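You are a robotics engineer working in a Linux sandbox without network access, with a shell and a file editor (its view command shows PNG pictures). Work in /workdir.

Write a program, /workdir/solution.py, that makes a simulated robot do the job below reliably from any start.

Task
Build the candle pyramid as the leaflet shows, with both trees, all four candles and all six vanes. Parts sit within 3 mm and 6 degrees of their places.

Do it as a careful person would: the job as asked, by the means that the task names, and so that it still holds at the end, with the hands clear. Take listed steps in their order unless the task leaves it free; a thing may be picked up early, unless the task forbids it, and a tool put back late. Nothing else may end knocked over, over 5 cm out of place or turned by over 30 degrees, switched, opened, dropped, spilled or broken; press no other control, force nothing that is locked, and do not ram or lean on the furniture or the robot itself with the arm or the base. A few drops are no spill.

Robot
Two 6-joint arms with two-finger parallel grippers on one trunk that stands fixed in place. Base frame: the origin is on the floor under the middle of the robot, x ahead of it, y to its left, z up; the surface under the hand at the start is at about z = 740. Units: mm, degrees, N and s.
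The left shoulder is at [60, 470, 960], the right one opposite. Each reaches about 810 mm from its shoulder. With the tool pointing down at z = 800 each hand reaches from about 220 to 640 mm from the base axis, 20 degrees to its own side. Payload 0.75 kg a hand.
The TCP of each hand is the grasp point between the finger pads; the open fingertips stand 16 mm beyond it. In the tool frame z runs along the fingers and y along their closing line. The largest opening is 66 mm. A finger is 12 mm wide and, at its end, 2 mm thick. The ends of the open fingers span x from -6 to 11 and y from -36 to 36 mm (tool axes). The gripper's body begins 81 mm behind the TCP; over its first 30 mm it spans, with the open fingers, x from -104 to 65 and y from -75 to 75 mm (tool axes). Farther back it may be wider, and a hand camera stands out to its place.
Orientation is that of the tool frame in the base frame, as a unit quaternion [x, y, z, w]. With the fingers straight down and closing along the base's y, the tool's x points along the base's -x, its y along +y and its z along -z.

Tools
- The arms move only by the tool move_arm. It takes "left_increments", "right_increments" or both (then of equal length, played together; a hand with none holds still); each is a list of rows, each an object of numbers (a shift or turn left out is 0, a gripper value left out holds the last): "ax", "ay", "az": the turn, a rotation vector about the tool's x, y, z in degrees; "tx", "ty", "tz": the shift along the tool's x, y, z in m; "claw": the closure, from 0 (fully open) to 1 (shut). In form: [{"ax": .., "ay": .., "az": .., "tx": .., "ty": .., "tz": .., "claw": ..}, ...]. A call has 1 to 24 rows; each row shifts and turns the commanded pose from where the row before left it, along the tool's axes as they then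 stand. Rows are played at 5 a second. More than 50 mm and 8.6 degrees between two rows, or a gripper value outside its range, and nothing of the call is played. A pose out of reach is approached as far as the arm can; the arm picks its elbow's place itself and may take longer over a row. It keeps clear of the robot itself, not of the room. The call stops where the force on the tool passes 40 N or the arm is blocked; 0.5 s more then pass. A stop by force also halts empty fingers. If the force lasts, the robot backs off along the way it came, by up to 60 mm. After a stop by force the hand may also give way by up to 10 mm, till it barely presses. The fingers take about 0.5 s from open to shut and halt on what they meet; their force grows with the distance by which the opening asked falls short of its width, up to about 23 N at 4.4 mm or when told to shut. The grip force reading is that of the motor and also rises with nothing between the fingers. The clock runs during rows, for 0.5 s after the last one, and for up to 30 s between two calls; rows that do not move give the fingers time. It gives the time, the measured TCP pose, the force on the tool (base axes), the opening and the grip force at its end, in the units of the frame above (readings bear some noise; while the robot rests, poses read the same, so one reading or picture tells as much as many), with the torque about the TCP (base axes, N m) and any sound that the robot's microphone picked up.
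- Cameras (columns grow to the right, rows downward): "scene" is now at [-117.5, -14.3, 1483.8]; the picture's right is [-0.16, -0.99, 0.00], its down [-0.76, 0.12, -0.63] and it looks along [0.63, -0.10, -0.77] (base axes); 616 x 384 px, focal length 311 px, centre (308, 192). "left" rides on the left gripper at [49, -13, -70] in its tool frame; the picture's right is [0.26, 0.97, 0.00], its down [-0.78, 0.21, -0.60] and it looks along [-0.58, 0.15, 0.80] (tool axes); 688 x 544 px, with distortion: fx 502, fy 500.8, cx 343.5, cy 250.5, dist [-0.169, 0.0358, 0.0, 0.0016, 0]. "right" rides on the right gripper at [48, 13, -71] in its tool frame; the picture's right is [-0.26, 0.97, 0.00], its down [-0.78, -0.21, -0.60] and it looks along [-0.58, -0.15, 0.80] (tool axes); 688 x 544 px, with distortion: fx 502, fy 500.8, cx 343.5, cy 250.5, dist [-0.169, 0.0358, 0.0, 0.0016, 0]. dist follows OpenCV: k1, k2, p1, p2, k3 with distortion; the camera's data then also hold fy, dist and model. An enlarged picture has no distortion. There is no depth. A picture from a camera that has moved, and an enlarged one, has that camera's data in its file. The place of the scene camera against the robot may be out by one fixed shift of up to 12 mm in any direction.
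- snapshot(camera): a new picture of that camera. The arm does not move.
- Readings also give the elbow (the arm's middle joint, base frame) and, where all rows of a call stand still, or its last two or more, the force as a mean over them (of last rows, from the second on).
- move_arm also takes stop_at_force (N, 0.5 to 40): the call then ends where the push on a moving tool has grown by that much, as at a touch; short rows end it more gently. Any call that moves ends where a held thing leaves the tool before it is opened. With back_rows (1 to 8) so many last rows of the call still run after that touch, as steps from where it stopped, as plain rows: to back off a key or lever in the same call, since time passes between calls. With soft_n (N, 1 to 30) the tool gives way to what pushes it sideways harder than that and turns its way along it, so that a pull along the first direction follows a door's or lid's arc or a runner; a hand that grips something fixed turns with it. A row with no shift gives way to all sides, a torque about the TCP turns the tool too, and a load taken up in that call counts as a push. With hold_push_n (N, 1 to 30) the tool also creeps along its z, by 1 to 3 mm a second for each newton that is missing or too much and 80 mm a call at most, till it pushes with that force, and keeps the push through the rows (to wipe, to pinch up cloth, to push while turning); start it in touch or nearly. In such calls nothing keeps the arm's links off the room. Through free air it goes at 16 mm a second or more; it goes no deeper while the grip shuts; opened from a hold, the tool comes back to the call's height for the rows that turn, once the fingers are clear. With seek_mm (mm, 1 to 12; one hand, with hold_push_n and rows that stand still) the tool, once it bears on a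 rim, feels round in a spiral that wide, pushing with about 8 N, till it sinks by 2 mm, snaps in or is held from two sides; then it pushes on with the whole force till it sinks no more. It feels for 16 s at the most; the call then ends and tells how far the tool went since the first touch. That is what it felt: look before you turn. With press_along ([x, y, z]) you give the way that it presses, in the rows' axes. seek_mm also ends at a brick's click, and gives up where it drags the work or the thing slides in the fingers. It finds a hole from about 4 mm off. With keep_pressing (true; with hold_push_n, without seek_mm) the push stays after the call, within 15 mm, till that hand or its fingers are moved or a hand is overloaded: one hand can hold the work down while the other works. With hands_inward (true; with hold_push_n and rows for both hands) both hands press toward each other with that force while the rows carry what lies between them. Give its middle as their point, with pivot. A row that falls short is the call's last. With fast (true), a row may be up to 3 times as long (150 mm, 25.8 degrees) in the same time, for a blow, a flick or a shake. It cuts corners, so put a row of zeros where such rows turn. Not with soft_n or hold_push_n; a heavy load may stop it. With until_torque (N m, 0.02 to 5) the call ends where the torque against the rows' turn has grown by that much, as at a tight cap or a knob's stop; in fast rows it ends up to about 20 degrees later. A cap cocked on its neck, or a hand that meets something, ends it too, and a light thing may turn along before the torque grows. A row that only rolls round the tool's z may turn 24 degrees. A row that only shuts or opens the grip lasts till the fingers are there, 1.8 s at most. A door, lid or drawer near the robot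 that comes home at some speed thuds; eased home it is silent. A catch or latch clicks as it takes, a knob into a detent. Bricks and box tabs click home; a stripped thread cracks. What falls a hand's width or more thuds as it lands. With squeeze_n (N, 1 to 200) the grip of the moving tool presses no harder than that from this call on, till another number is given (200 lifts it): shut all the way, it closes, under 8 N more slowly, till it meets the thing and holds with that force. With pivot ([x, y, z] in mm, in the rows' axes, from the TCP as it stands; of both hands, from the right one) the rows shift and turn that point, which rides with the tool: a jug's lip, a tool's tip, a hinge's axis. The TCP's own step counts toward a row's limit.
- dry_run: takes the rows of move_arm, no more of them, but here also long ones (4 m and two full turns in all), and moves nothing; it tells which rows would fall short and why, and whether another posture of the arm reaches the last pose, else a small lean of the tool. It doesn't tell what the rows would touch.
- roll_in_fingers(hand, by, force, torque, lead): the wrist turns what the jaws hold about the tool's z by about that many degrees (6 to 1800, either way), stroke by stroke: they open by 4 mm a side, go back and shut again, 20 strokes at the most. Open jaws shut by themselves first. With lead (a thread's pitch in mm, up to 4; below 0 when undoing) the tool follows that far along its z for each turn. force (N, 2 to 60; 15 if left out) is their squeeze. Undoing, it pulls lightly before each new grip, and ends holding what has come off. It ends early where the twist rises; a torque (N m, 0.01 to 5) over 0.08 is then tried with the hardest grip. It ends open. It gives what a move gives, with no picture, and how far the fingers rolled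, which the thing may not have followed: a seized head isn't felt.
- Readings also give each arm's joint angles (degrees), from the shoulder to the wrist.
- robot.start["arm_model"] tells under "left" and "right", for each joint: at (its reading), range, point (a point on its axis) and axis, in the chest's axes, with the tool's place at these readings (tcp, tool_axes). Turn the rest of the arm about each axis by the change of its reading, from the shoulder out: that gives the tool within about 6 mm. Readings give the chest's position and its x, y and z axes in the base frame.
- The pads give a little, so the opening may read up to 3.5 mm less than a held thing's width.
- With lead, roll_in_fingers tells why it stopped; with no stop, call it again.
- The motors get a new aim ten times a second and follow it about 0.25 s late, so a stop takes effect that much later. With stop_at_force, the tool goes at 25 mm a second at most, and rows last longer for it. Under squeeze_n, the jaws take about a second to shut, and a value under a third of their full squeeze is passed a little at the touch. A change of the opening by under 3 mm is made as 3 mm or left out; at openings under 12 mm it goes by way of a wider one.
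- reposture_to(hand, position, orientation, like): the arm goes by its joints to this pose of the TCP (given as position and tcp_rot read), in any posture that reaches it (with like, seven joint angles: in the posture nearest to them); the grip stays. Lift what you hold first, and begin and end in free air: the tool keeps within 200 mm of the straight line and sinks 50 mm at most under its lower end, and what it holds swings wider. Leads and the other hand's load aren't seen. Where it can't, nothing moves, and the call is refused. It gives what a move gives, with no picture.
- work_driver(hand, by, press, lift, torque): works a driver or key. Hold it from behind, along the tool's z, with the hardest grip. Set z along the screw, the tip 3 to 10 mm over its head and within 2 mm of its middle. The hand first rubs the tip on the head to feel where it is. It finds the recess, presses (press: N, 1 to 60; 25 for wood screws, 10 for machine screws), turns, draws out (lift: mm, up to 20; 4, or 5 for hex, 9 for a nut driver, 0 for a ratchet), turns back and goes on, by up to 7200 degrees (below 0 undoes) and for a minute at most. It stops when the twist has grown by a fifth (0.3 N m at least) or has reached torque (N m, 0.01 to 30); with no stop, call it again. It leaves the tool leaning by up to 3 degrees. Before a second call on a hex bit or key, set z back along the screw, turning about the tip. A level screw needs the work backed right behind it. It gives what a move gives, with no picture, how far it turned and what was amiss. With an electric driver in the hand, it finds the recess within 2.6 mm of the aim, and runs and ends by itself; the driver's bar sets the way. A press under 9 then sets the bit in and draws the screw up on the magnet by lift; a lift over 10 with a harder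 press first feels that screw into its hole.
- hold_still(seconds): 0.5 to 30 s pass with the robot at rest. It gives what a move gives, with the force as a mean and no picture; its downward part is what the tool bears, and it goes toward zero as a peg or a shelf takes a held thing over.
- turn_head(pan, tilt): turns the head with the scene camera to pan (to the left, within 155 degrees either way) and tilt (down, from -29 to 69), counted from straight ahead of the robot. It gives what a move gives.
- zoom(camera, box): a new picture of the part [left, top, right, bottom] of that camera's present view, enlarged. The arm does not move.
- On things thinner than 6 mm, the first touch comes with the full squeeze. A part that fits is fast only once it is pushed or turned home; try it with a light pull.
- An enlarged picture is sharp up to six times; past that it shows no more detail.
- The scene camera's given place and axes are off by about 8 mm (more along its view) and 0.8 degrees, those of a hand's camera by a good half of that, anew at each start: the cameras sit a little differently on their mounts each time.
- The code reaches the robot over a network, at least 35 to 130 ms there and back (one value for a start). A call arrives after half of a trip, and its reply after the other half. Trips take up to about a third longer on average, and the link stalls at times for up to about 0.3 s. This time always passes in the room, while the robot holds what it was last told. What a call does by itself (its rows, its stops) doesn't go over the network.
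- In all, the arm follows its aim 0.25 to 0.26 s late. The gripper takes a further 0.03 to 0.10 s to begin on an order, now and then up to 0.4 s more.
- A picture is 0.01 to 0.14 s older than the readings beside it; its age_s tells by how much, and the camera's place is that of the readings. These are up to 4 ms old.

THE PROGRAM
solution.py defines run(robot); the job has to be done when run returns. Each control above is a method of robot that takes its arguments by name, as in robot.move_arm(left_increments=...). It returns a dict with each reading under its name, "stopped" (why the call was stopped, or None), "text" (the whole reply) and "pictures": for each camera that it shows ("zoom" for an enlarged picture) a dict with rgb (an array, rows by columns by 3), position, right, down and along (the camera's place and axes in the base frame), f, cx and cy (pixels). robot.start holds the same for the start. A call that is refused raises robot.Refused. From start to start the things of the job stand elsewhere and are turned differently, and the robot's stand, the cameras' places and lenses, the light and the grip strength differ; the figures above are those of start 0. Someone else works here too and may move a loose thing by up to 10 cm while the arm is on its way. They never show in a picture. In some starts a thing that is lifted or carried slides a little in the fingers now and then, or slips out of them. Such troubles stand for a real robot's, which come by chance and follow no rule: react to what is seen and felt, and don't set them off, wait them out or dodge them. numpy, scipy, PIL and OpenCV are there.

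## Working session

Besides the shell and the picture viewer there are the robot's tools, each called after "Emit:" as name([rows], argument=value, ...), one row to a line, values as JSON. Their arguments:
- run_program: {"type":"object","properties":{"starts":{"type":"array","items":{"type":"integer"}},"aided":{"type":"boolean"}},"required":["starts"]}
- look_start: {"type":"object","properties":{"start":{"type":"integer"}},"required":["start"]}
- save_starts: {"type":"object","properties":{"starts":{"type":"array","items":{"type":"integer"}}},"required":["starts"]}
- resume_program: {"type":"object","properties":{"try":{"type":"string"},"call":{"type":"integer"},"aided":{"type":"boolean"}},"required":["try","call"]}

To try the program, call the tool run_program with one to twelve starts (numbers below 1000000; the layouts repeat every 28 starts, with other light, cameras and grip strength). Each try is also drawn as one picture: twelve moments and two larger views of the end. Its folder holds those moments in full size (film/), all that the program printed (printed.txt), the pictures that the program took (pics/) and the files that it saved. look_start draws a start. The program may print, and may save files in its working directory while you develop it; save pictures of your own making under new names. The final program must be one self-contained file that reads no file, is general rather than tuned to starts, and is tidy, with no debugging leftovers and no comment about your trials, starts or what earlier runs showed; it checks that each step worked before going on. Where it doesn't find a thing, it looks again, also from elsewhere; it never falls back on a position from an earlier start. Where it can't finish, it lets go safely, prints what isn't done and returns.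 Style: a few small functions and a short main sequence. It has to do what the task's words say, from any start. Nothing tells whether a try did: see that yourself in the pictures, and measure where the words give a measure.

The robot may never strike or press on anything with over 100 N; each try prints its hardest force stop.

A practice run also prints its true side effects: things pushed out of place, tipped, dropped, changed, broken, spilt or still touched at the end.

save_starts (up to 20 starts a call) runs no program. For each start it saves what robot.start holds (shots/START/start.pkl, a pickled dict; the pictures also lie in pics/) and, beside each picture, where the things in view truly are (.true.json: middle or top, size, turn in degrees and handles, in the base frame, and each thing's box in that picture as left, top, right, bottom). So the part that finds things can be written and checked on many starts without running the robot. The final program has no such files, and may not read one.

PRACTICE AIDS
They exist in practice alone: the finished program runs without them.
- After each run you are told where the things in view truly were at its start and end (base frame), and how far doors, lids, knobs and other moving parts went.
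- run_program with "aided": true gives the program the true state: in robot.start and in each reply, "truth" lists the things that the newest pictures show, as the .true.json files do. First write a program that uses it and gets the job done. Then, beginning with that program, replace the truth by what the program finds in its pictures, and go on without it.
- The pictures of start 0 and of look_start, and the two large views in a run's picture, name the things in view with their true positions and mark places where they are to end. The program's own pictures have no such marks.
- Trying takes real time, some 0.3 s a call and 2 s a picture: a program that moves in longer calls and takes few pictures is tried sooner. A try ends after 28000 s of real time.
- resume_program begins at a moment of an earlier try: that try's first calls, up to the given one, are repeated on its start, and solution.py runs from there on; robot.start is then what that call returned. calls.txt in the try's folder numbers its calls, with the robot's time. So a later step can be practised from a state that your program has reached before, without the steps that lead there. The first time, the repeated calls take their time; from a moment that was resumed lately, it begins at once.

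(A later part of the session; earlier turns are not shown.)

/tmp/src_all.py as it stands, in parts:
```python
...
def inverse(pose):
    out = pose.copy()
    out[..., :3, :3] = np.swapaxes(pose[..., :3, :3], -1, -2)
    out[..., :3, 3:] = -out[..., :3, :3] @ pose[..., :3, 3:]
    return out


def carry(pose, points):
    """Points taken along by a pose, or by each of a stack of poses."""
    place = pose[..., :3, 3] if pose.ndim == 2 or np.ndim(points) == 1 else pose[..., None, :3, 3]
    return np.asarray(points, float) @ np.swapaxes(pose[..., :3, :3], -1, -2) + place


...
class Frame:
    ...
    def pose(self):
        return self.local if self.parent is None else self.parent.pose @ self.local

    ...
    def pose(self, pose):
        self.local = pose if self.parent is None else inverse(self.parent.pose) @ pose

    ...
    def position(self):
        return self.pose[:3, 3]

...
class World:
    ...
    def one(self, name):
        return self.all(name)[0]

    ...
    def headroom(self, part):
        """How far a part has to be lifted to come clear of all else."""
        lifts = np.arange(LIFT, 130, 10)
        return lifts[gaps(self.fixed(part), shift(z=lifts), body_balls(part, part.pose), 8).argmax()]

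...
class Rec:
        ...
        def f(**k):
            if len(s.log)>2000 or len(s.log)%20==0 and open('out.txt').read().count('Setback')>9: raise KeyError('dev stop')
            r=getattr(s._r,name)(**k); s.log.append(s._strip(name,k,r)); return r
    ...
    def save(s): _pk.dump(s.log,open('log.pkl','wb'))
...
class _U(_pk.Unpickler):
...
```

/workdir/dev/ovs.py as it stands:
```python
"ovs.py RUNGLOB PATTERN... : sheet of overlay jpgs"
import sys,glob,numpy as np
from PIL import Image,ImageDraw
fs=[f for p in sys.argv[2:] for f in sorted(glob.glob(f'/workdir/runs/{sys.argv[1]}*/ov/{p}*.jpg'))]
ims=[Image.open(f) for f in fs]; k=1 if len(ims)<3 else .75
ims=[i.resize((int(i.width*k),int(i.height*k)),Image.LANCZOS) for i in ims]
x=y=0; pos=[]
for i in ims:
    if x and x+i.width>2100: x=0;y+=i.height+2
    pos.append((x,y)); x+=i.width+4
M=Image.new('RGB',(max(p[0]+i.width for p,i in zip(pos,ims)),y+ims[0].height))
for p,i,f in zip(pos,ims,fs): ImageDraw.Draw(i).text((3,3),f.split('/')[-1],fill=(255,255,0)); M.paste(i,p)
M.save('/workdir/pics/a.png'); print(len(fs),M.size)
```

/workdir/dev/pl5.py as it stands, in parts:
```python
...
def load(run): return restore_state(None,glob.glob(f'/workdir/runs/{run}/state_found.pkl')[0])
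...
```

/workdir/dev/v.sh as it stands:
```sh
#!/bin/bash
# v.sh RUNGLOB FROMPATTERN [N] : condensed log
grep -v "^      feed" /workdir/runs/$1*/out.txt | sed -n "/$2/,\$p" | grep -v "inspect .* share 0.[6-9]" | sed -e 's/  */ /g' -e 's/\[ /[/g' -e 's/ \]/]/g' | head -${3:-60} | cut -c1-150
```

```bash
cd /workdir; ls runs/037_start135/ov | grep jpg | tail -8 | tr '\n' ' '; ls runs/037_start127/ov | grep jpg | tail -12 | tr '\n' ' '; dev/v.sh 037_start135 "STATE vane5" 30; dev/v.sh 037_start103 "STATE vane4" 50
```

```text
1285_stock.jpg 1295_stock.jpg 1305_stock.jpg 1315_stock.jpg 1325_stock.jpg 1335_stock.jpg 1345_stock.jpg 1355_stock.jpg 1048_grip_vane.jpg 1054_seated_vane.jpg 1068_stock.jpg 1078_stock.jpg 1088_stock.jpg 1098_stock.jpg 1108_stock.jpg 1118_stock.jpg 1128_stock.jpg 1138_stock.jpg 1148_stock.jpg 1158_stock.jpg STATE vane5 call 1208
vane try 1 call 1208 cpu 510
 spin option 125 for left: effort 0.1 by right, cost inf against inf
 spin option 163 for right: effort 0.5 by right, cost inf against inf
 pick vane cost inf left at [6. 0. 10.] lean 66 width 11.8 open 0 skew 0
 hook left at [758. 310. 773.] lean 40 pull [-54. 10. -0.]
vane try 2 call 1226 cpu 514
 identify vane share 0.99 merit 982/743 at [723.9 343.5 758.7] tilt 75
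 spin option 125 for left: effort 0.1 by right, cost inf against inf
 spin option 163 for right: effort 0.5 by right, cost inf against inf
 pick vane cost inf left at [6. 0. 10.] lean 76 width 11.8 open 0 skew 0
 hook left at [708. 308. 771.] lean 28 pull [-54. 10. -0.]
vane try 3 call 1243 cpu 524
 identify vane share 0.98 merit 1083/846 at [678.1 352.3 758.5] tilt 75
 spin option 125 for left: effort 0.1 by right, cost inf against inf
 spin option 163 for right: effort 0.5 by right, cost inf against inf
 pick vane cost inf left at [6. 0. 10.] lean 75 width 11.8 open 0 skew 0
 hook left at [665. 314. 768.] lean 15 pull [-54. 10. -0.]
vane try 4 call 1260 cpu 533
 identify vane share 0.92 merit 850/567 at [647. 333.1 758.3] tilt 76
 spin option 125 for left: effort 0.1 by right, cost inf against inf
 spin option 163 for right: effort 0.5 by right, cost inf against inf
 pick vane cost inf left at [6. 0. 10.] lean 75 width 11.8 open 0 skew 0
Setback: no hand can take the vane where it lies
vane try 5 call 1264 cpu 539
 rotor holds 5
 spin option 125 for left: effort 0.1 by right, cost inf against inf
 spin option 164 for right: effort 0.4 by right, cost inf against inf
 pick vane cost inf left at [6. 0. 10.] lean 75 width 11.8 open 0 skew 0
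Setback: no hand can take the vane where it lies
STATE vane4 call 1097
vane try 1 call 1097 cpu 546
 spin option 78 for left: effort 0.1 by right, cost inf against inf
 spin option 119 for right: effort 0.1 by right, cost inf against inf
 pick vane cost inf left at [6. 0. 10.] lean 132 width 11.8 open 0 skew 0
 hook left at [610. 127. 755.] lean 28 pull [-47. 29. -0.]
vane try 2 call 1114 cpu 554
 identify vane share 0.98 merit 798/690 at [569.1 167. 753.1] tilt 130
 spin option 78 for left: effort 0.1 by right, cost inf against inf
 spin option 119 for right: effort 0.1 by right, cost inf against inf
 pick vane cost inf left at [6. 0. 10.] lean 116 width 11.8 open 0 skew 0
 hook left at [636. 141. 759.] lean 28 pull [-47. 28. -0.]
vane try 3 call 1134 cpu 572
 identify vane share 0.93 merit 1174/984 at [527.9 175.3 753.] tilt 135
 spin option 78 for left: effort 0.1 by right, cost inf against inf
 spin option 119 for right: effort 0.1 by right, cost inf against inf
 pick vane cost inf left at [6. 0. 10.] lean 121 width 11.8 open 0 skew 0
 hook left at [597. 155. 759.] lean 15 pull [-34. 21. -0.]
vane try 4 call 1155 cpu 596
 identify vane share 0.96 merit 1271/1102 at [489.3 181.4 752.9] tilt 133
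 spin option 78 for left: effort 0.1 by right, cost inf against inf
 spin option 119 for right: effort 0.1 by right, cost inf against inf
 pick vane cost inf left at [6. 0. 10.] lean 118 width 11.8 open 0 skew 0
Setback: no hand can take the vane where it lies
vane try 5 call 1159 cpu 621
 rotor holds 4
 found vane area 1404 at [235. -586. 759.] tilt 15
 identify vane share 0.07 merit 462/391 at [102.4 -639.4 773.7] tilt 54
 spin option 78 for left: effort 0.1 by right, cost inf against inf
 spin option 119 for right: effort 0.1 by right, cost inf against inf
 pick vane cost inf left at [6. 0. 10.] lean 118 width 11.8 open 0 skew 0
Setback: no hand can take the vane where it lies
vane try 6 call 1174 cpu 658
 rotor holds 4
 found vane area 1390 at [230. -578. 760.] tilt 63
 identify vane share 0.03 merit 278/204 at [91.9 -641.7 778.7] tilt 18
 spin option 78 for left: effort 0.1 by right, cost inf against inf
 spin option 119 for right: effort 0.1 by right, cost inf against inf
 pick vane cost inf left at [6. 0. 10.] lean 118 width 11.8 open 0 skew 0
Setback: no hand can take the vane where it lies
vane try 7 call 1189 cpu 690
 rotor holds 4
 found vane area 1406 at [230. -578. 760.] tilt 63
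 identify vane share 0.00 merit 315/315 at [255. -620.2 711.1] tilt 143
 spin option 78 for left: effort 0.1 by right, cost inf against inf
 spin option 119 for right: effort 0.1 by right, cost inf against inf
 pick vane cost inf left at [6. 0. 10.] lean 118 width 11.8 open 0 skew 0
Setback: no hand can take the vane where it lies
vane try 8 call 1204 cpu 727
 rotor holds 4
```

```bash
cd /workdir; python - <<'E'
from PIL import Image
a=Image.open('runs/037_start103/ov/1290_stock.jpg'); b=Image.open('runs/037_start135/ov/1355_stock.jpg'); c=Image.open('runs/037_start127/ov/1158_stock.jpg')
print(a.size)
M=Image.new('RGB',(a.width,a.height*3))
for k,i in enumerate((a,b,c)): M.paste(i,(0,k*a.height))
M.save('pics/a.png')
E
grep -n "found vane\|gone vane\|identify vane" runs/037_start103/out.txt | head -40 | cut -c1-120
```

```text
(1453, 480)
13:   found vane area 2951 at [377. 280. 764.] tilt 77
14:   found vane area 2760 at [605. 363. 762.] tilt 42
15:   found vane area 2408 at [416. 166. 756.] tilt 77
16:   found vane area 2294 at [579. 141. 755.] tilt 156
17:   found vane area 1100 at [ 235. -586.  759.] tilt 15
18:   found vane area 807 at [233. 430. 756.] tilt 34
54:   gone vane -73 0.18 at [233. 430. 756.]
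55:   found vane area 1135 at [283. 478. 764.] tilt 115
452:   identify vane share 0.97 merit 1165/897 at [381.3 281.8 757.9] tilt 76
453:   identify vane share 0.96 merit 1166/947 at [616.8 369.6 752.3] tilt 55
454:   identify vane share 0.94 merit 887/654 at [419.4 167.2 750.5] tilt 77
455:   identify vane share 0.92 merit 1185/1005 at [583.3 141.7 753. ] tilt 150
457:   identify vane share 0.02 merit 247/224 at [  96.9 -643.2  783.7] tilt 160
459:   identify vane share 0.90 merit 831/661 at [291.1 487.7 755.9] tilt 118
552:   found vane area 1403 at [ 230. -578.  760.] tilt 63
554:   identify vane share 0.04 merit 274/179 at [  91.6 -640.3  781. ] tilt 25
607:   found vane area 1397 at [ 230. -578.  760.] tilt 63
609:   identify vane share 0.01 merit 250/199 at [  98.6 -634.7  777.3] tilt 23
671:   identify vane share 0.98 merit 798/690 at [569.1 167.  753.1] tilt 130
685:   identify vane share 0.93 merit 1174/984 at [527.9 175.3 753. ] tilt 135
700:   identify vane share 0.96 merit 1271/1102 at [489.3 181.4 752.9] tilt 133
707:   found vane area 1404 at [ 235. -586.  759.] tilt 15
708:   identify vane share 0.07 merit 462/391 at [ 102.4 -639.4  773.7] tilt 54
715:   found vane area 1390 at [ 230. -578.  760.] tilt 63
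716:   identify vane share 0.03 merit 278/204 at [  91.9 -641.7  778.7] tilt 18
723:   found vane area 1406 at [ 230. -578.  760.] tilt 63
724:   identify vane share 0.00 merit 315/315 at [ 255.  -620.2  711.1] tilt 143
731:   found vane area 1384 at [ 230. -578.  760.] tilt 63
732:   identify vane share 0.03 merit 272/196 at [  90.7 -638.7  775.8] tilt 22
739:   found vane area 1432 at [ 230. -578.  760.] tilt 63
740:   identify vane share 0.03 merit 221/166 at [  91.4 -636.3  775. ] tilt 33
748:   found vane area 1448 at [ 230. -578.  760.] tilt 63
749:   identify vane share 0.02 merit 283/241 at [  90.5 -640.5  785.9] tilt 151
756:   found vane area 1444 at [ 230. -580.  760.] tilt 63
757:   identify vane share 0.02 merit 258/244 at [ 102.  -638.4  782.7] tilt 144
764:   found vane area 1376 at [ 230. -578.  760.] tilt 63
765:   identify vane share 0.02 merit 273/237 at [  98.7 -635.3  782.5] tilt 141
772:   found vane area 1418 at [ 230. -578.  760.] tilt 63
773:   identify vane share 0.02 merit 242/188 at [  90.1 -639.4  777.3] tilt 22
```

View /workdir/pics/a.png

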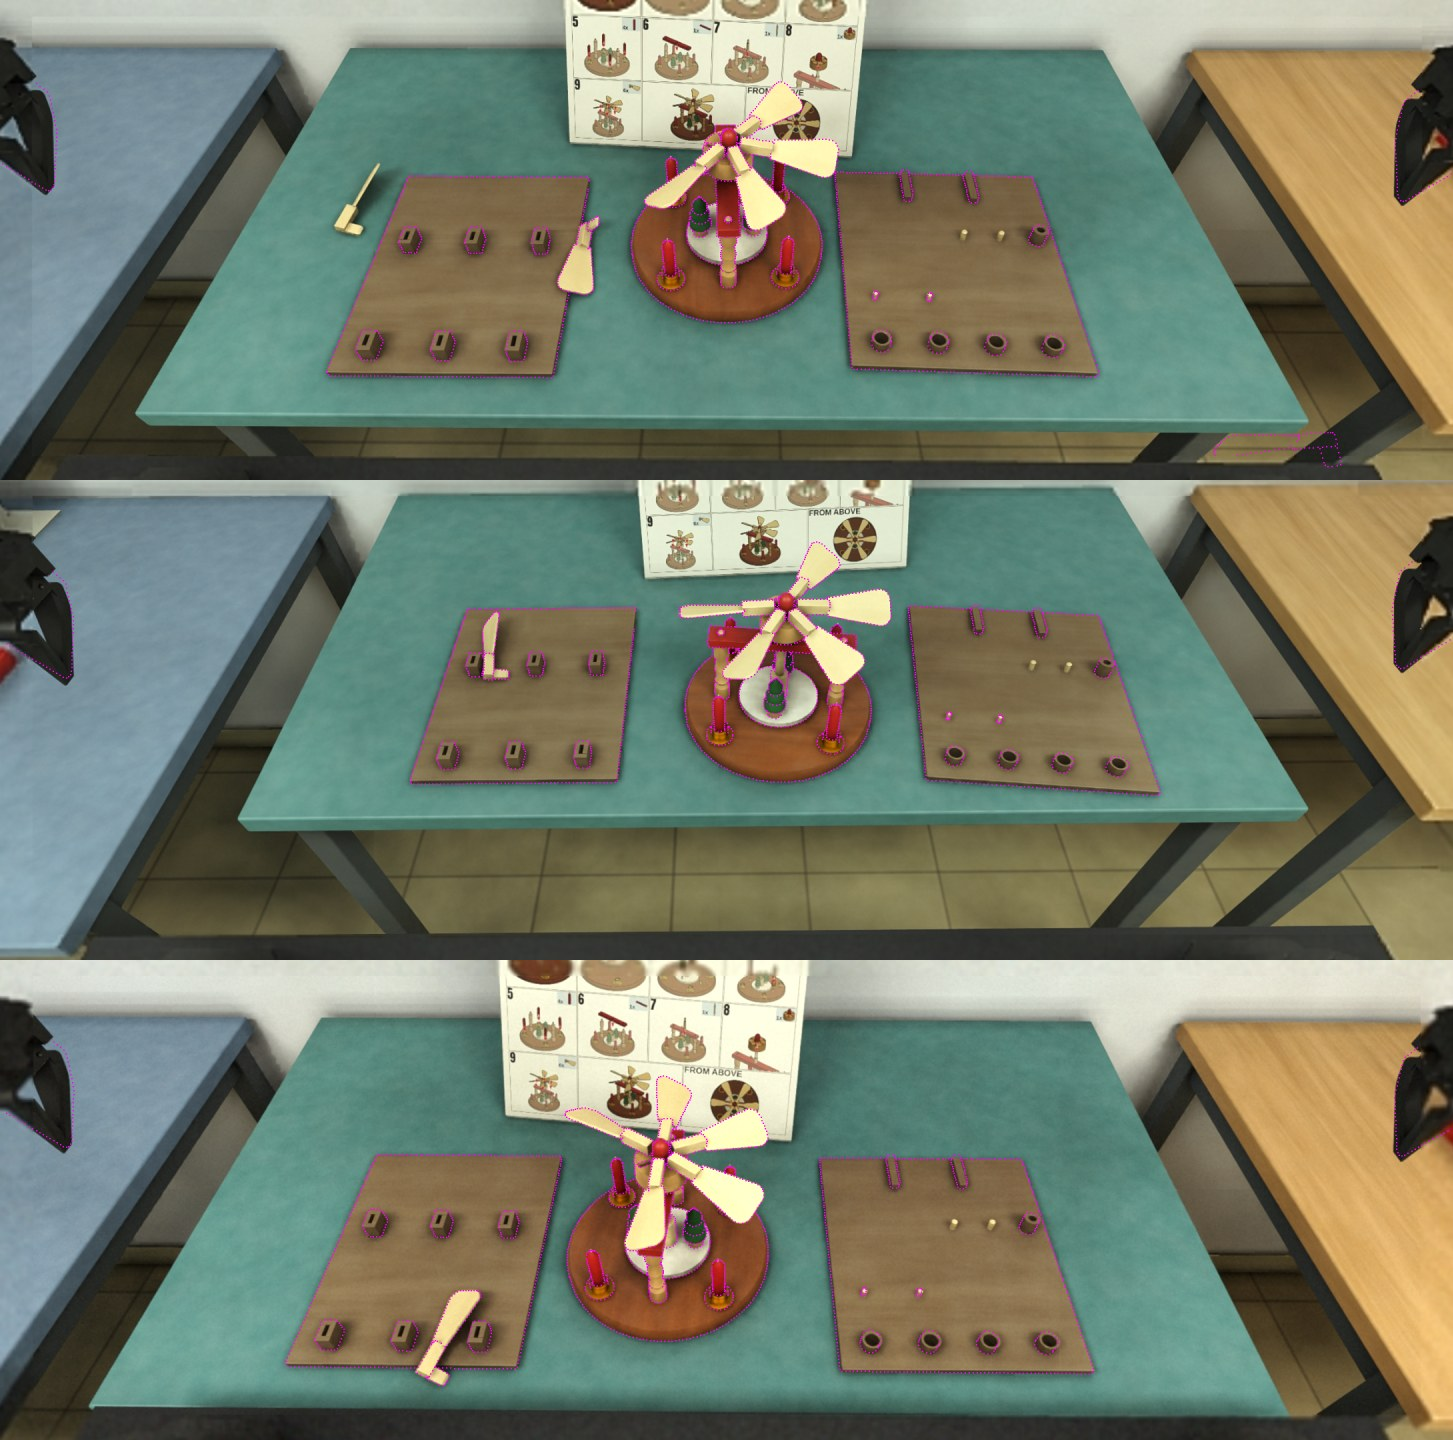

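```bash
cd /workdir; dev/v.sh 037_start124 "STATE vane2" 130 | grep -v "board tray\|before release\|aim all" | cut -c1-135
```

```text
STATE vane2 call 866
vane try 1 call 866 cpu 340
 spin option -30 for left: effort 0.1 by left, cost 8.0 against 6.9
 spin option 15 for right: effort 0.0 by right, cost 9.8 against 6.9
 pick vane cost 6.9 left at [22. -14. 7.] lean 16 width 13.2 open 29 skew 0
 standoff share 0.01 moved [0. 0. 0. -0.1 -0.3 -0.]
Setback: the vane is no longer where it was
vane try 2 call 871 cpu 351
 fixture tray [0, 14, 15, 17] moved [-77.6 59.9 0.5 -0. 0. -39.5]
 spin hub share 0.34 by 1
 spin hub share 0.34 by 1
 rotor holds 2
 stock vane area -3191 share 0.01 at [400. 353. 751.]
 gone vane -3191 0.01 at [400. 353. 751.]
 stock vane area -2947 share 0.01 at [557. 247. 768.]
 gone vane -2947 0.01 at [557. 247. 768.]
 stock vane area -2180 share 0.00 at [635. 336. 754.]
 gone vane -2180 0.00 at [635. 336. 754.]
 found vane area 3021 at [444. 166. 767.] tilt 23
 found vane area 1776 at [376. 446. 774.] tilt 58
 found vane area 1211 at [502. 457. 756.] tilt 85
 identify vane share 0.23 merit -27/-88 at [594.4 387.6 746.6] tilt 50
 identify vane share 0.32 merit 154/120 at [438.5 160.8 780.2] tilt 46
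 identify vane share 0.81 merit 1378/1350 at [413.4 155.1 802.6] tilt 16
 identify vane share 0.75 merit 1817/1721 at [413.8 155.7 803.] tilt 15
 identify vane share 0.17 merit 108/83 at [269.2 500.7 748.5] tilt 80
 identify vane share 0.74 merit 905/761 at [505.1 460.7 750.7] tilt 76
 spin option -30 for left: effort 0.1 by left, cost 6.7 against 5.6
 spin option 14 for right: effort 0.0 by right, cost 6.6 against 5.6
 pick vane cost 5.6 left at [80. 2. 8.] lean 70 width 2.7 open 19 skew 0
 standoff share 1.00 moved [0. -0. -0. 0. -0. -0.]
 grasp miss [-4.2 -4.1 -1.5 -0.3 -0.2 -0.7] opening 18.5 width 2.7
Setback: the fingers did not close on the vane as expected
vane try 3 call 924 cpu 427
 fixture tray [18, 34, 34, 15] moved [20. 27.8 0.4 -0. 0. -15.5]
 spin hub share 0.35 by -0
 spin hub share 0.35 by -0
 rotor holds 2
 found vane area 1771 at [376. 446. 774.] tilt 58
 found vane area 968 at [581. 378. 756.] tilt 82
 identify vane share 0.85 merit 1004/972 at [414.5 154.3 802.2] tilt 15
 identify vane share 0.85 merit 1472/1390 at [414.2 154.7 802.2] tilt 15
 identify vane share 0.84 merit 2039/1910 at [414.3 155.1 802.7] tilt 15
 identify vane share 0.21 merit 93/91 at [270.5 501. 749.1] tilt 80
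 identify vane share 0.72 merit 604/390 at [590.6 381.6 748.4] tilt 77
 identify vane share 0.67 merit 1037/744 at [590. 380.2 751.5] tilt 79
 identify vane share 0.75 merit 1615/1194 at [590.2 381. 751.7] tilt 77
 spin option -30 for left: effort 0.1 by left, cost 7.2 against 6.1
 spin option 14 for right: effort 0.0 by right, cost 7.1 against 6.1
 pick vane cost 6.1 left at [78. 12. 13.] lean 70 width 2.7 open 19 skew 0
 standoff share 1.00 moved [0.1 -0. 0.1 0.2 0. -0.1]
 grasp miss [-1.1 -0.2 -0.7 0. 0. 0.] opening 2.1 width 2.7
 in hand share 0.87 moved [-0. -0.1 0.4 0.2 -0.4 0.] opening 2.1
 pass cost 5.8 direct 10.7 (array([14., 0., 22.]), array([420., 160., 870.]))
 in hand share 0.81 moved [0.4 -0.1 -0.8 0.1 0.4 0.1] opening 2.1
 meeting share 0.92 drift [-0.4 -0. -0.6 -0. 0. 0.]
 grasp miss [0.2 -0.1 -0.2 0.1 -0. -0.1] opening 10.9 width 11.8
 in hand share 0.83 moved [-0.8 0.2 -3.2 0.2 1.2 0.3] opening 10.9
 place cost 2.0 right open 28
 surprise 11.7 travel 66
 in hand share 0.78 moved [0.2 -0. 3.2 0. -1.6 -0.5] opening 10.9
 attempt 0 short -1.3
 in hand share 0.62 moved [-1. -0.1 0.6 -0. 1.5 0.3] opening 10.9
 after release share 0.85 off seat [-0.2 0.2 1.5 0.6 2.2 0.1]
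STATE vane3 call 1020
vane try 1 call 1020 cpu 522
 pick vane cost 4.2 left at [73. -11. 1.] lean 54 width 2.7 open 19 skew 0
 standoff share 0.88 moved [-0. -0.1 -0. -0.1 -0. 0.]
 grasp miss [-0. 0.5 0.4 0.2 -0.1 0.1] opening 2.1 width 2.7
 in hand share 0.87 moved [-1.3 -0.2 0.7 0.3 8.6 -0.] opening 2.1
 pass cost 4.0 direct inf (array([16., -0., 20.]), array([300., 160., 940.]))
 in hand share 0.72 moved [-0.5 0.1 2. -0.3 0.8 1.1] opening 2.1
 meeting share 0.92 drift [-0.2 -0.2 -0.6 -0. -0. 0.]
 grasp miss [-0.6 0. -0.3 0.1 0.1 0.1] opening 10.9 width 11.8
 in hand share 0.76 moved [0.5 0.1 0.7 -0.3 0.5 -0.7] opening 10.9
 place cost 0.2 right open 28
 surprise 11.4 travel 72
 in hand share 0.80 moved [-0.8 -0.2 1.2 -0.5 -0.3 0.8] opening 10.9
 attempt 0 short -0.8
 in hand share 0.93 moved [0.3 -0.1 -0.1 -0.7 -0.3 0.2] opening 10.9
 after release share 0.92 off seat [-0.1 0. 1. 2.6 -0.9 -1.1]
STATE vane4 call 1084
vane try 1 call 1084 cpu 548
 spin option -31 for left: effort 0.0 by right, cost 7.0 against 5.2
 spin option 13 for right: effort 0.0 by right, cost 6.2 against 5.2
 pick vane cost 5.2 left at [73. -11. 1.] lean 53 width 2.7 open 19 skew 0
 standoff share 0.90 moved [0. -0. -0.1 0.1 -0.4 0.]
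 grasp miss [-0.3 -0.9 0.5 -0.4 0.2 -0.1] opening 2.1 width 2.7
 in hand share 0.80 moved [-1.2 -0.1 -0.5 0.5 -0.3 0.8] opening 2.1
 pass cost 4.1 direct inf (array([16., -0., 22.]), array([300., 160., 940.]))
 in hand share 0.74 moved [2.1 -0.1 1.4 -0.7 0.3 0.5] opening 2.1
 meeting share 0.88 drift [-0.4 -0.2 -0.1 -0. 0. 0.]
 grasp miss [-1.9 0.3 0. -0.2 0.1 0.1] opening 10.9 width 11.8
 in hand share 0.82 moved [-0.4 0. 0.8 -0.1 0.4 -0.2] opening 10.9
 place cost 0.1 right open 28
 in hand share 0.72 moved [1.4 0.3 -0.9 0.7 -0.4 0.3] opening 10.9
 attempt 0 short -1.4
 in hand share 0.75 moved [0.2 -0.1 -0. 0.1 -1.6 0.3] opening 10.9
 after release share 0.83 off seat [-0.3 0. 1.4 0.8 -2.3 -1.6]
STATE vane5 call 1150
vane try 1 call 1150 cpu 581
 fixture tray [44, 35, 21, 34] moved [0. 0. 0. 0. 0. 0.]
 rotor holds 5
 found vane area 1747 at [380. 451. 771.] tilt 111
 identify vane share 0.87 merit 687/585 at [387.3 429. 749.2] tilt 77
 spin option 87 for left: effort 0.0 by right, cost 6.0 against 5.5
 spin option 131 for right: effort 0.0 by right, cost 5.2 against 5.5
 fixture tray [32, 17, 18, 32] moved [0. 0. 0. 0. 0. 0.]
 spin hub share 0.57 by -2
 spin hub share 0.57 by -2
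 rotor holds 5
vane try 2 call 1188 cpu 617
 pick vane cost 4.2 left at [78. -12. 0.] lean 44 width 2.7 open 19 skew 0
 standoff share 0.99 moved [0.1 -0. -0.2 0.3 0. 0.1]
 grasp miss [0.3 0.1 0. 0. -0.1 0.1] opening 2.1 width 2.7
 board rack hits [0, 0, 0]
 in hand share 0.66 moved [0.1 -0.2 0.3 0.2 0. 0.7] opening 2.1
 pass cost 4.0 direct inf (array([16., -0., 20.]), array([300., 160., 940.]))
 in hand share 0.32 moved [14.2 -0. 4. 0.1 -54.4 0.1] opening 2.1
Setback: the vane is not in the hand as it should be
```

View /workdir/runs/037_start124/film.png

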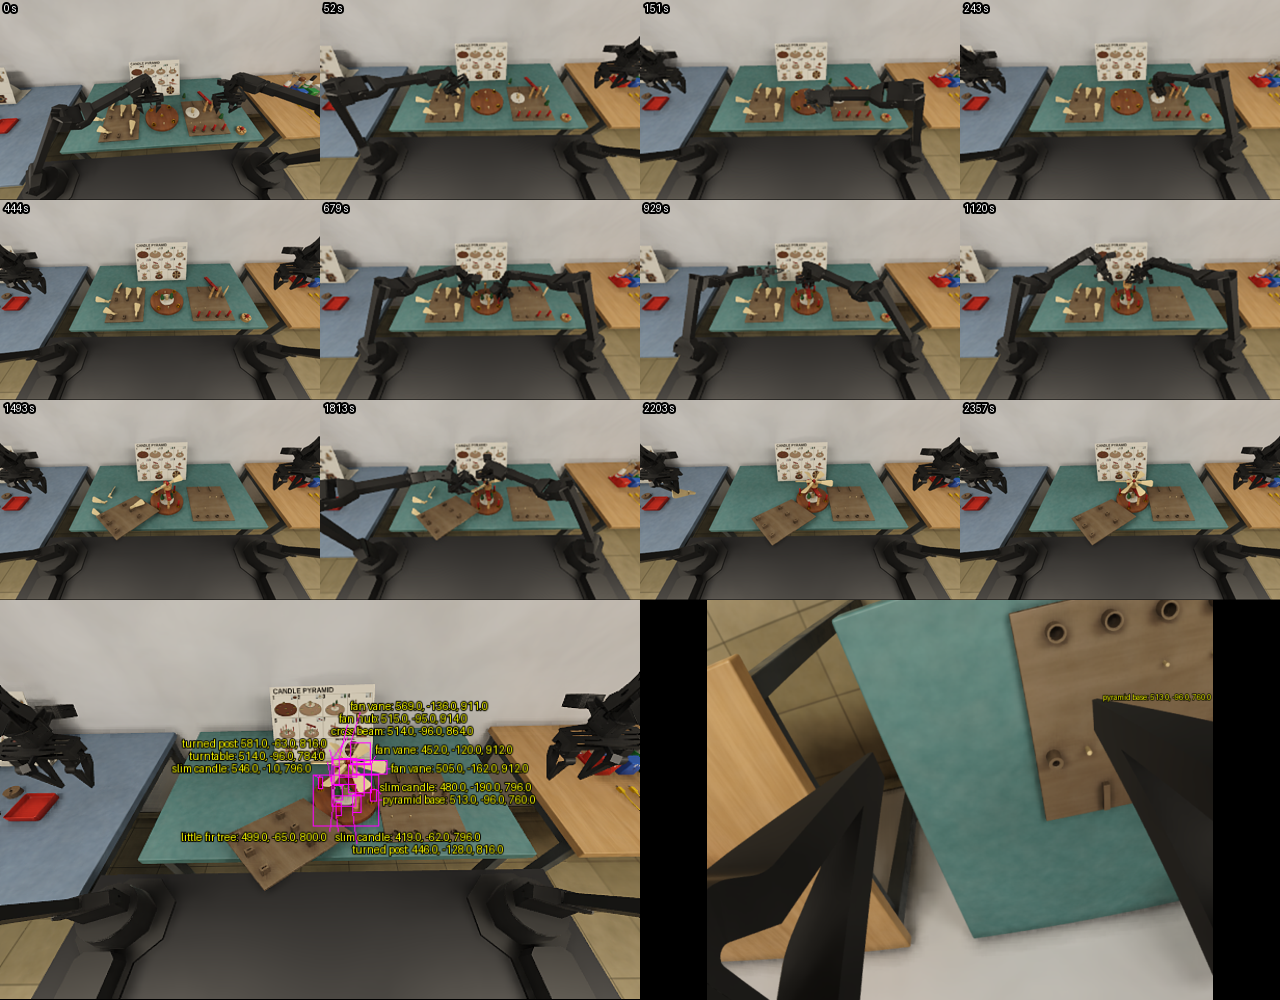

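```bash
cd /workdir; ls runs/037_start124/ov | grep jpg | awk -F_ '($1>845&&$1<925)||($1>1180)' | tr '\n' ' '; cat dev/lg.py; python dev/lg.py 037_start124 858 873 | cut -c1-200
```

```text
0860_aim_vane.jpg 0860_grip_vane.jpg 0866_seated_vane.jpg 0871_standoff_vane.jpg 0882_stock.jpg 0886_locate_vane.jpg 0890_locate_vane.jpg 0893_locate_vane.jpg 0896_locate_vane.jpg 0900_locate_vane.jpg 0904_locate_vane.jpg 0908_standoff_vane.jpg 0922_badgrasp.jpg 1188_stock.jpg 1191_standoff_vane.jpg 1202_grip_vane.jpg 1209_grip_vane.jpg 1214_grip_vane.jpg 1224_stock.jpg 1231_grip_vane.jpg 1231_meeting_vane.jpg 1244_grip_vane.jpg 1251_aim_vane.jpg 1251_grip_vane.jpg 1266_aim_vane.jpg 1266_grip_vane.jpg 1272_seated_vane.jpg 1284_inspect.jpg import pickle,sys,glob,re
L=pickle.load(open(glob.glob(f'/workdir/runs/{sys.argv[1]}*/log.pkl')[0],'rb'))
for k in range(int(sys.argv[2]),int(sys.argv[3])):
    r=L[k]
    if r['call'] in('snapshot','zoom'): continue
    side='right' if 'right_increments' in r['args'] else 'left'
    rows=r['args'].get(side+'_increments',[])
    print(k,r['time'],side,len(rows),r[side+'_position'],r[side+'_joint angles'],r[side+'_contact_force'],'|',r['text'].split('time:')[0][:200].replace('\n',' '))
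861 1458.2 left 1 [510.3, -76.1, 927.8] [49.6, 48.9, 0.0, 50.6, 5.9, 33.4, -13.0] [0.7, -0.7, 3.5] | 
862 1461.0 left 11 [488.4, -47.3, 958.7] [49.3, 38.1, 0.0, 64.6, 7.1, 30.2, -14.7] [13.6, -18.1, -0.8] | 
863 1462.0 left 1 [489.1, -46.3, 959.1] [49.1, 38.0, 0.0, 64.6, 7.7, 30.3, -15.3] [8.1, -9.1, -3.7] | 
867 1480.8 right 15 [282.3, -539.7, 1096.0] [-17.9, -23.3, 0.0, 106.3, 0.6, 97.3, -18.8] [7.9, -2.0, 4.1] | 
868 1486.3 left 24 [513.2, 413.9, 811.1] [4.2, 40.4, 0.0, 78.7, 6.8, 74.3, 75.9] [3.0, -1.3, 2.4] | 
869 1487.4 left 3 [510.3, 417.6, 810.5] [3.8, 40.6, 0.0, 78.7, 6.8, 75.2, 76.3] [-7.7, 0.4, 1.5] | 
870 1488.2 left 1 [510.3, 417.6, 810.4] [3.8, 40.6, 0.0, 78.7, 6.8, 75.2, 76.3] [-8.0, 1.3, 2.3] | 
872 1492.6 left 16 [281.9, 540.6, 1098.3] [-17.3, -23.7, 0.0, 106.2, -0.4, 97.1, -21.4] [7.0, 1.2, 4.4] | 
```

```bash
cd /workdir; python dev/ovs.py 037_start124 0882_stock 1188_stock 1224_stock; python - <<'E'
import glob
print(sorted(f.split('/')[-1] for f in glob.glob('/workdir/runs/037_start124/ov/*.jpg') if 770<int(f.split('/')[-1][:4])<860))
E
dev/v.sh 037_start124 "STATE vane1" 24; cat runs/037_start124/printed.txt | tail -20; ls runs/037_start124/film
```

```text
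3 (1089, 1084)
['0774_aim_vane.jpg', '0774_grip_vane.jpg', '0780_seated_vane.jpg', '0785_standoff_vane.jpg', '0796_grip_vane.jpg', '0803_grip_vane.jpg', '0803_meeting_vane.jpg', '0816_grip_vane.jpg', '0823_grip_vane.jpg', '0823_meeting_vane.jpg', '0834_grip_vane.jpg', '0843_aim_vane.jpg', '0843_grip_vane.jpg']
STATE vane1 call 780
vane try 1 call 780 cpu 294
 pick vane cost 3.3 left at [13. 0. 18.] lean 43 width 11.8 open 28 skew 0
 standoff share 0.93 moved [0.3 -1.8 -0.8 -0. -1.3 2.7]
 grasp miss [1.4 -0.1 0.6 -0.1 -0.3 0.1] opening 10.9 width 11.8
 board tray hits [12, 21, 28]
 in hand share 0.43 moved [-9.4 -0.3 0.4 0.4 6.3 0.3] opening 11.1
 pass cost 8.8 direct inf (array([80., -2., 6.]), array([360., 160., 940.]))
 in hand share 0.75 moved [16.4 0.2 8.9 0.4 -47.1 0.6] opening 10.9
 meeting share 0.88 drift [0. 0.1 -0.3 -0. 0. 0.]
 grasp miss [-0.4 -0.2 -0.9 -0. -0. 0.1] opening 2.1 width 2.7
 in hand share 0.72 moved [-0.1 -0.4 -0.4 0.3 0.1 -0.5] opening 2.1
 pass cost 5.7 direct 15.1 (array([13., 0., 18.]), array([360., 80., 870.]))
 surprise 9.7 travel 45
 in hand share 0.51 moved [-1.2 -0.3 0.3 -0.4 0. 0.3] opening 2.1
 meeting share 0.59 drift [0.3 -0.1 -0.6 0. -0. 0.]
 grasp miss [0.1 0.2 -0.1 0. -0.1 0.1] opening 10.9 width 11.8
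 in hand share 0.62 moved [0.2 -0.2 0.6 -0. -0.2 0.6] opening 10.9
 place cost 1.9 left open 28
 in hand share 0.71 moved [-1. 0.3 -0.5 0. 0.2 -0.5] opening 10.9
 aim all 0.90 share 0.79 carrier 0.82 in hand [-0.6 0.3 -0.7 0.2 0.1 -0.6] seat [0.4 -0.2 -0.4 0.6 0.3 0.2] drift [0.3 0.1 -0.3 0. 0. 0.]
 attempt 0 short -0.7
 in hand share 0.87 moved [0.2 -0.1 -0.1 -0.2 0. 0.1] opening 10.9
 aim all 0.86 share 0.86 carrier 0.75 in hand [1. -0.1 -0.6 -0.1 -0.2 0.2] seat [0.6 -1.3 -0.8 1.4 0.4 -0.3] drift [0.7 -0.5 0. 0. 0. 0.]
Setback: the vane is no longer where it was
Setback: the fingers did not close on the vane as expected
Setback: the vane is not in the hand as it should be
The pyramid is built.
calls 1286 cpu 694 MB 302
00_0s.png
01_52s.png
02_151s.png
03_243s.png
04_444s.png
05_679s.png
06_929s.png
07_1120s.png
08_1493s.png
09_1813s.png
10_2203s.png
11_2357s.png
```

View /workdir/pics/a.png

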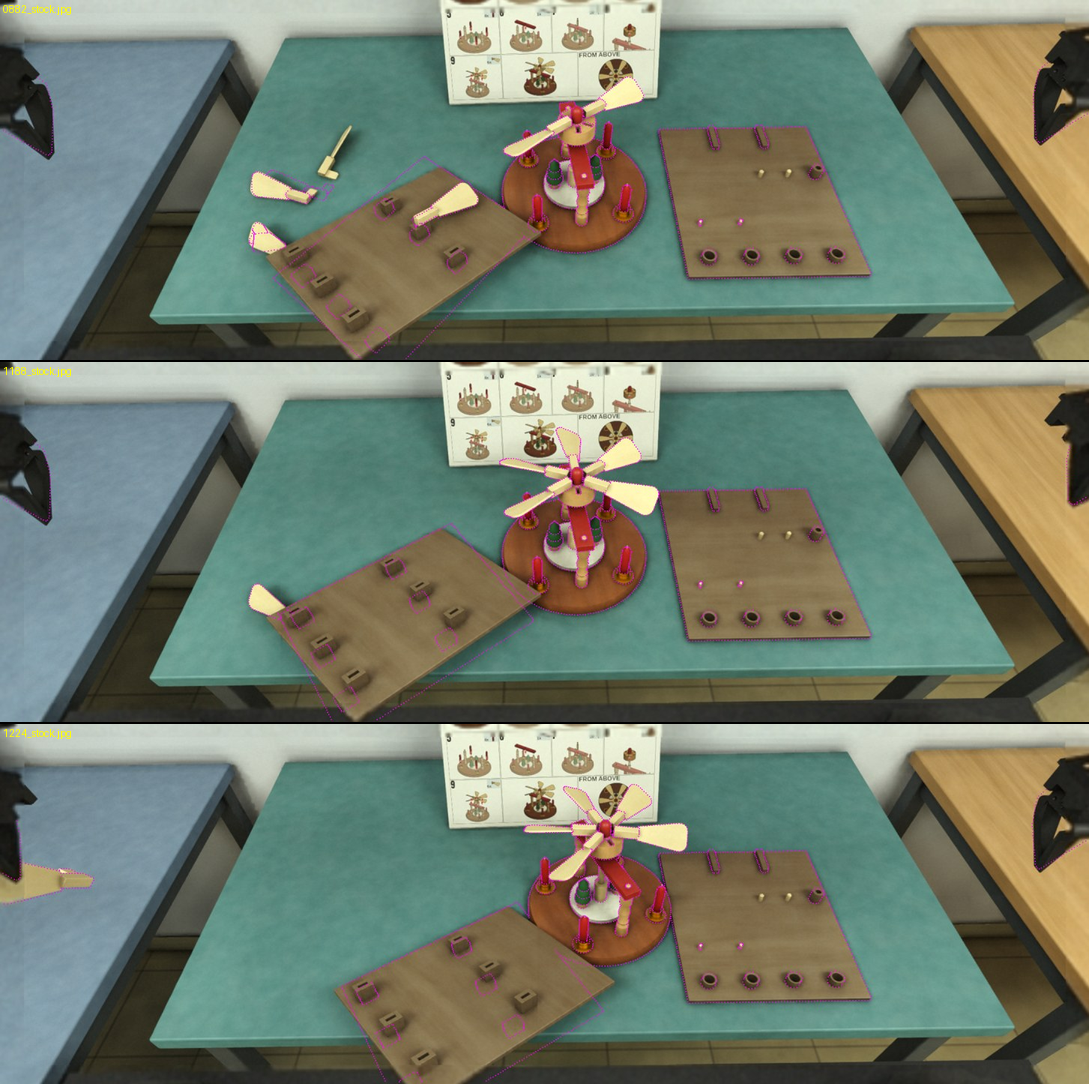

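```bash
cd /workdir; grep -h "board tray hits\|board rack hits" runs/03[67]*/out.txt | awk '{print $2,$4,$5,$6}' | tr -d '[],' | awk '{r=($3>$4?$3:$4)/($2+3); printf "%.1f %s\n", r, $0}' | sort -rn | head -12 | tr '\n' ';'; echo; grep -h "board tray hits" runs/03[67]*/out.txt | wc -l; grep -l "jams in" runs/*/out.txt | tr '\n' ' '
cat > dev/jam.py <<'E'
from of import *
import re
rows=[]
for d in sorted(glob.glob('/workdir/runs/03[4567]*')):
    try: L=pickle.load(open(d+'/log.pkl','rb'))
    except Exception: continue
    fs=sorted(glob.glob(d+'/ov/*.pkl'))
    for a,b in zip(fs,fs[1:]):
        if 'standoff_vane' in a and ('grip_vane' in b):
            n=int(os.path.basename(b)[:4]); w,pics,part=_U(open(a,'rb')).load()
            if part.position[2]<772 or part.pose[2,2]<0.9: continue
            k=max(i for i in range(n-6,n+1) if i<len(L) and L[i]['call']=='move_arm')
            side='right' if 'right_increments' in L[k]['args'] else 'left'
            p0,p1=np.array(L[k-1][side+'_position']),np.array(L[k][side+'_position'])
            print(d[-12:],n,side,'rise',(p1-p0).round(1),'F',L[k][side+'_contact_force'],'op',L[k][side+'_opening'],'hr',w.headroom(part), 'in tray',carry(inverse(w.one('tray').pose),part.position).round())
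E
cd dev; python jam.py
```

```text
1.9 tray 12 21 28;1.4 tray 15 16 25;1.0 tray 76 76 9;1.0 tray 30 32 0;1.0 tray 20 24 4;0.9 tray 50 50 31;0.8 tray 68 54 25;0.8 tray 48 43 1;0.8 tray 33 28 0;0.8 rack 61 51 4;0.7 tray 75 51 12;0.7 tray 68 50 21;
41Traceback (most recent call last):
  File "/workdir/dev/jam.py", line 10, in <module>
    n=int(os.path.basename(b)[:4]); w,pics,part=_U(open(a,'rb')).load()
                                                ^^
NameError: name '_U' is not defined
```

```bash
cd /workdir/dev; sed -i 's/^from of import \*/import of\nfrom of import */; s/=_U(/=of._U(/' jam.py; python jam.py | sed 's/  */ /g'
```

```text
037_start124 973 left rise [ 0.5 0.7 32.4] F [11.5, -3.0, -8.3] op 2.1 hr 35.0 in tray [ 10. 168. 73.]
```

```bash
cd /workdir/dev; sed -i 's/part.position\[2\]<772 or part.pose\[2,2\]<0.9/part.position[2]<764/; s/03\[4567\]/03[34567]/' jam.py; sed -i "s/'hr',w.headroom(part)/'up',part.pose[2,2].round(2)/" jam.py; python jam.py | sed 's/  */ /g'
```

```text
/033_start89 804 left rise [ 0.4 2.2 35.2] F [4.0, -1.4, -7.8] op 10.8 up 0.88 in tray [-42. 72. 25.]
/033_start89 850 left rise [-0.6 0.6 34.1] F [5.5, -3.9, -7.8] op 10.8 up 1.0 in tray [ 85. 161. 31.]
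/033_start89 1026 left rise [-0.2 0.9 33.7] F [0.0, -0.8, -7.7] op 10.8 up 1.0 in tray [85. 0. 31.]
/033_start89 1117 left rise [-0.3 1.3 35.6] F [0.4, -1.1, -8.4] op 10.9 up 0.85 in tray [17. 7. 26.]
/033_start90 1197 right rise [-0.3 3. 34.5] F [1.3, 3.4, -7.6] op 10.7 up 0.89 in tray [91. 63. 25.]
/033_start90 1410 left rise [-0.6 0.9 33.9] F [1.9, -1.6, -6.8] op 10.7 up 1.0 in tray [ -1. 162. 30.]
/033_start91 821 left rise [ 0.2 0.4 33.6] F [0.3, 0.4, -7.9] op 10.9 up 1.0 in tray [-86. 161. 31.]
/033_start91 905 left rise [ 1. -0.9 35. ] F [0.5, 1.5, -7.3] op 10.9 up 0.83 in tray [-55. 33. 26.]
/033_start92 864 left rise [ 0.7 -0.1 34.5] F [8.9, -2.2, -6.5] op 10.9 up 1.0 in tray [ -1. 161. 31.]
/033_start92 909 left rise [ 0.5 -0.2 34.8] F [1.7, 0.6, -5.6] op 10.9 up 1.0 in tray [-1. 1. 30.]
/033_start93 779 left rise [ 0.1 0. 33.9] F [1.5, -0.7, -7.4] op 10.9 up 1.0 in tray [ 85. 161. 31.]
/033_start93 982 left rise [ 0.4 -0.2 52.9] F [0.7, -1.2, -7.1] op 10.9 up 1.0 in tray [267. 152. 177.]
/033_start93 2920 left rise [-1.2 -0.5 34.2] F [-0.1, 0.4, -9.1] op 10.9 up 1.0 in tray [-283. 65. 24.]
/034_start95 932 left rise [-0.4 1. 33.6] F [0.6, 0.4, -7.9] op 10.8 up 1.0 in tray [-85. 0. 29.]
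/034_start96 762 left rise [-0.1 -0.1 33.1] F [-0.2, -0.5, -8.0] op 10.8 up 1.0 in tray [85. 1. 30.]
/034_start96 804 left rise [ 1.1 -1.2 35.2] F [8.2, -6.6, -9.3] op 10.8 up 1.0 in tray [ 85. 161. 31.]
/034_start96 1135 left rise [ 0.3 -0.4 34.8] F [0.0, -0.2, -7.4] op 10.8 up 1.0 in tray [ -0. 161. 31.]
/034_start96 1423 right rise [-0.5 0.3 33.5] F [2.1, -0.2, -8.2] op 10.8 up 1.0 in tray [868. 155. 26.]
/034_start97 933 left rise [ 0.8 0.5 35.3] F [0.7, -1.1, -9.6] op 10.8 up 1.0 in tray [-1. 1. 30.]
/034_start98 827 left rise [-0.6 0.2 34.2] F [3.4, -2.1, -7.2] op 10.7 up 1.0 in tray [85. 1. 30.]
/034_start98 868 left rise [-1.2 0.6 34.3] F [0.3, 0.1, -8.1] op 10.7 up 1.0 in tray [-0. 1. 30.]
/034_start99 782 left rise [-2.1 1.7 29.2] F [1.6, -1.3, -14.0] op 11.0 up 1.0 in tray [ 85. 161. 31.]
036_start102 949 left rise [-0.8 -0.5 32.7] F [10.6, 2.3, -8.9] op 1.9 up 1.0 in tray [-85. 1. 30.]
036_start102 1013 left rise [ 0.1 0.1 33.5] F [1.0, 0.3, -6.3] op 10.9 up 1.0 in tray [ 0. 0. 30.]
036_start105 916 left rise [ 0. 0.6 34.3] F [-0.4, 0.7, -8.5] op 11.0 up 1.0 in tray [-0. 1. 30.]
036_start106 807 left rise [ 0. 0.3 33.5] F [6.2, -5.7, -10.2] op 11.0 up 0.99 in tray [ 9. 83. 28.]
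036_start108 937 left rise [ 0.9 -0.1 35.4] F [9.1, -5.7, -6.5] op 10.9 up 0.87 in tray [-42. 281. 27.]
036_start110 936 left rise [-0.8 -0.4 34.2] F [2.6, -0.1, -7.8] op 11.1 up 1.0 in tray [-1. 1. 29.]
037_start100 743 left rise [-3.5 -0.3 33.2] F [0.7, -0.4, -8.0] op 10.8 up 0.99 in tray [-17. 98. 27.]
037_start100 787 left rise [-0.6 0.7 33.9] F [0.9, 0.1, -8.3] op 10.8 up 1.0 in tray [-85. 1. 29.]
037_start100 1076 right rise [-0.1 0.2 32.2] F [0.9, 1.1, -7.4] op 10.8 up 0.76 in tray [119. 4. 25.]
037_start101 804 left rise [-0.9 0. 34.9] F [4.8, -4.5, -6.9] op 10.9 up 1.0 in tray [85. 1. 30.]
037_start101 846 left rise [-0.5 0.5 33.7] F [2.9, -2.6, -7.6] op 10.9 up 0.89 in tray [-16. 46. 25.]
037_start101 890 left rise [-1.2 -0.1 35.4] F [1.1, -0.4, -7.2] op 10.9 up 1.0 in tray [-86. 2. 29.]
037_start109 903 left rise [ 1.5 0.4 35. ] F [7.3, 0.5, -7.7] op 10.9 up 0.71 in tray [-33. 228. 24.]
037_start112 837 left rise [ 2.2 -1.9 35.5] F [4.5, -3.1, -7.4] op 10.8 up 0.97 in tray [122. 172. 29.]
037_start112 1058 left rise [-0.4 -0.1 33.5] F [11.9, -2.1, -9.8] op 1.8 up 1.0 in tray [ -0. 162. 31.]
037_start113 913 left rise [ 0. -0.6 33.6] F [6.3, -2.5, -7.6] op 10.8 up 0.83 in tray [ 72. 214. 25.]
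037_start113 1051 left rise [ 0.7 0.1 35.2] F [1.4, -1.2, -7.3] op 10.8 up 1.0 in tray [-2. 1. 27.]
037_start113 1119 left rise [ 0.2 -0.3 34.4] F [6.1, -4.6, -8.6] op 10.8 up 0.95 in tray [-115. -19. 28.]
037_start115 818 left rise [-0.7 1.7 33.4] F [0.3, 0.7, -8.3] op 10.8 up 0.89 in tray [ 2. 49. 25.]
037_start115 862 left rise [ 0. 0.4 34.5] F [0.9, -0.2, -7.7] op 10.8 up 1.0 in tray [ -0. 161. 30.]
037_start124 744 left rise [-0.9 0.6 32.5] F [1.1, -1.1, -7.4] op 10.9 up 1.0 in tray [85. 0. 31.]
037_start124 796 left rise [-3.3 3.2 24.3] F [5.7, -4.1, -13.7] op 11.1 up 1.0 in tray [ 87. 161. 31.]
037_start124 973 left rise [ 0.5 0.7 32.4] F [11.5, -3.0, -8.3] op 2.1 up 0.96 in tray [ 10. 168. 73.]
037_start127 794 left rise [-0.3 0.5 33.3] F [2.0, -0.4, -7.2] op 10.8 up 1.0 in tray [ 85. 161. 31.]
```

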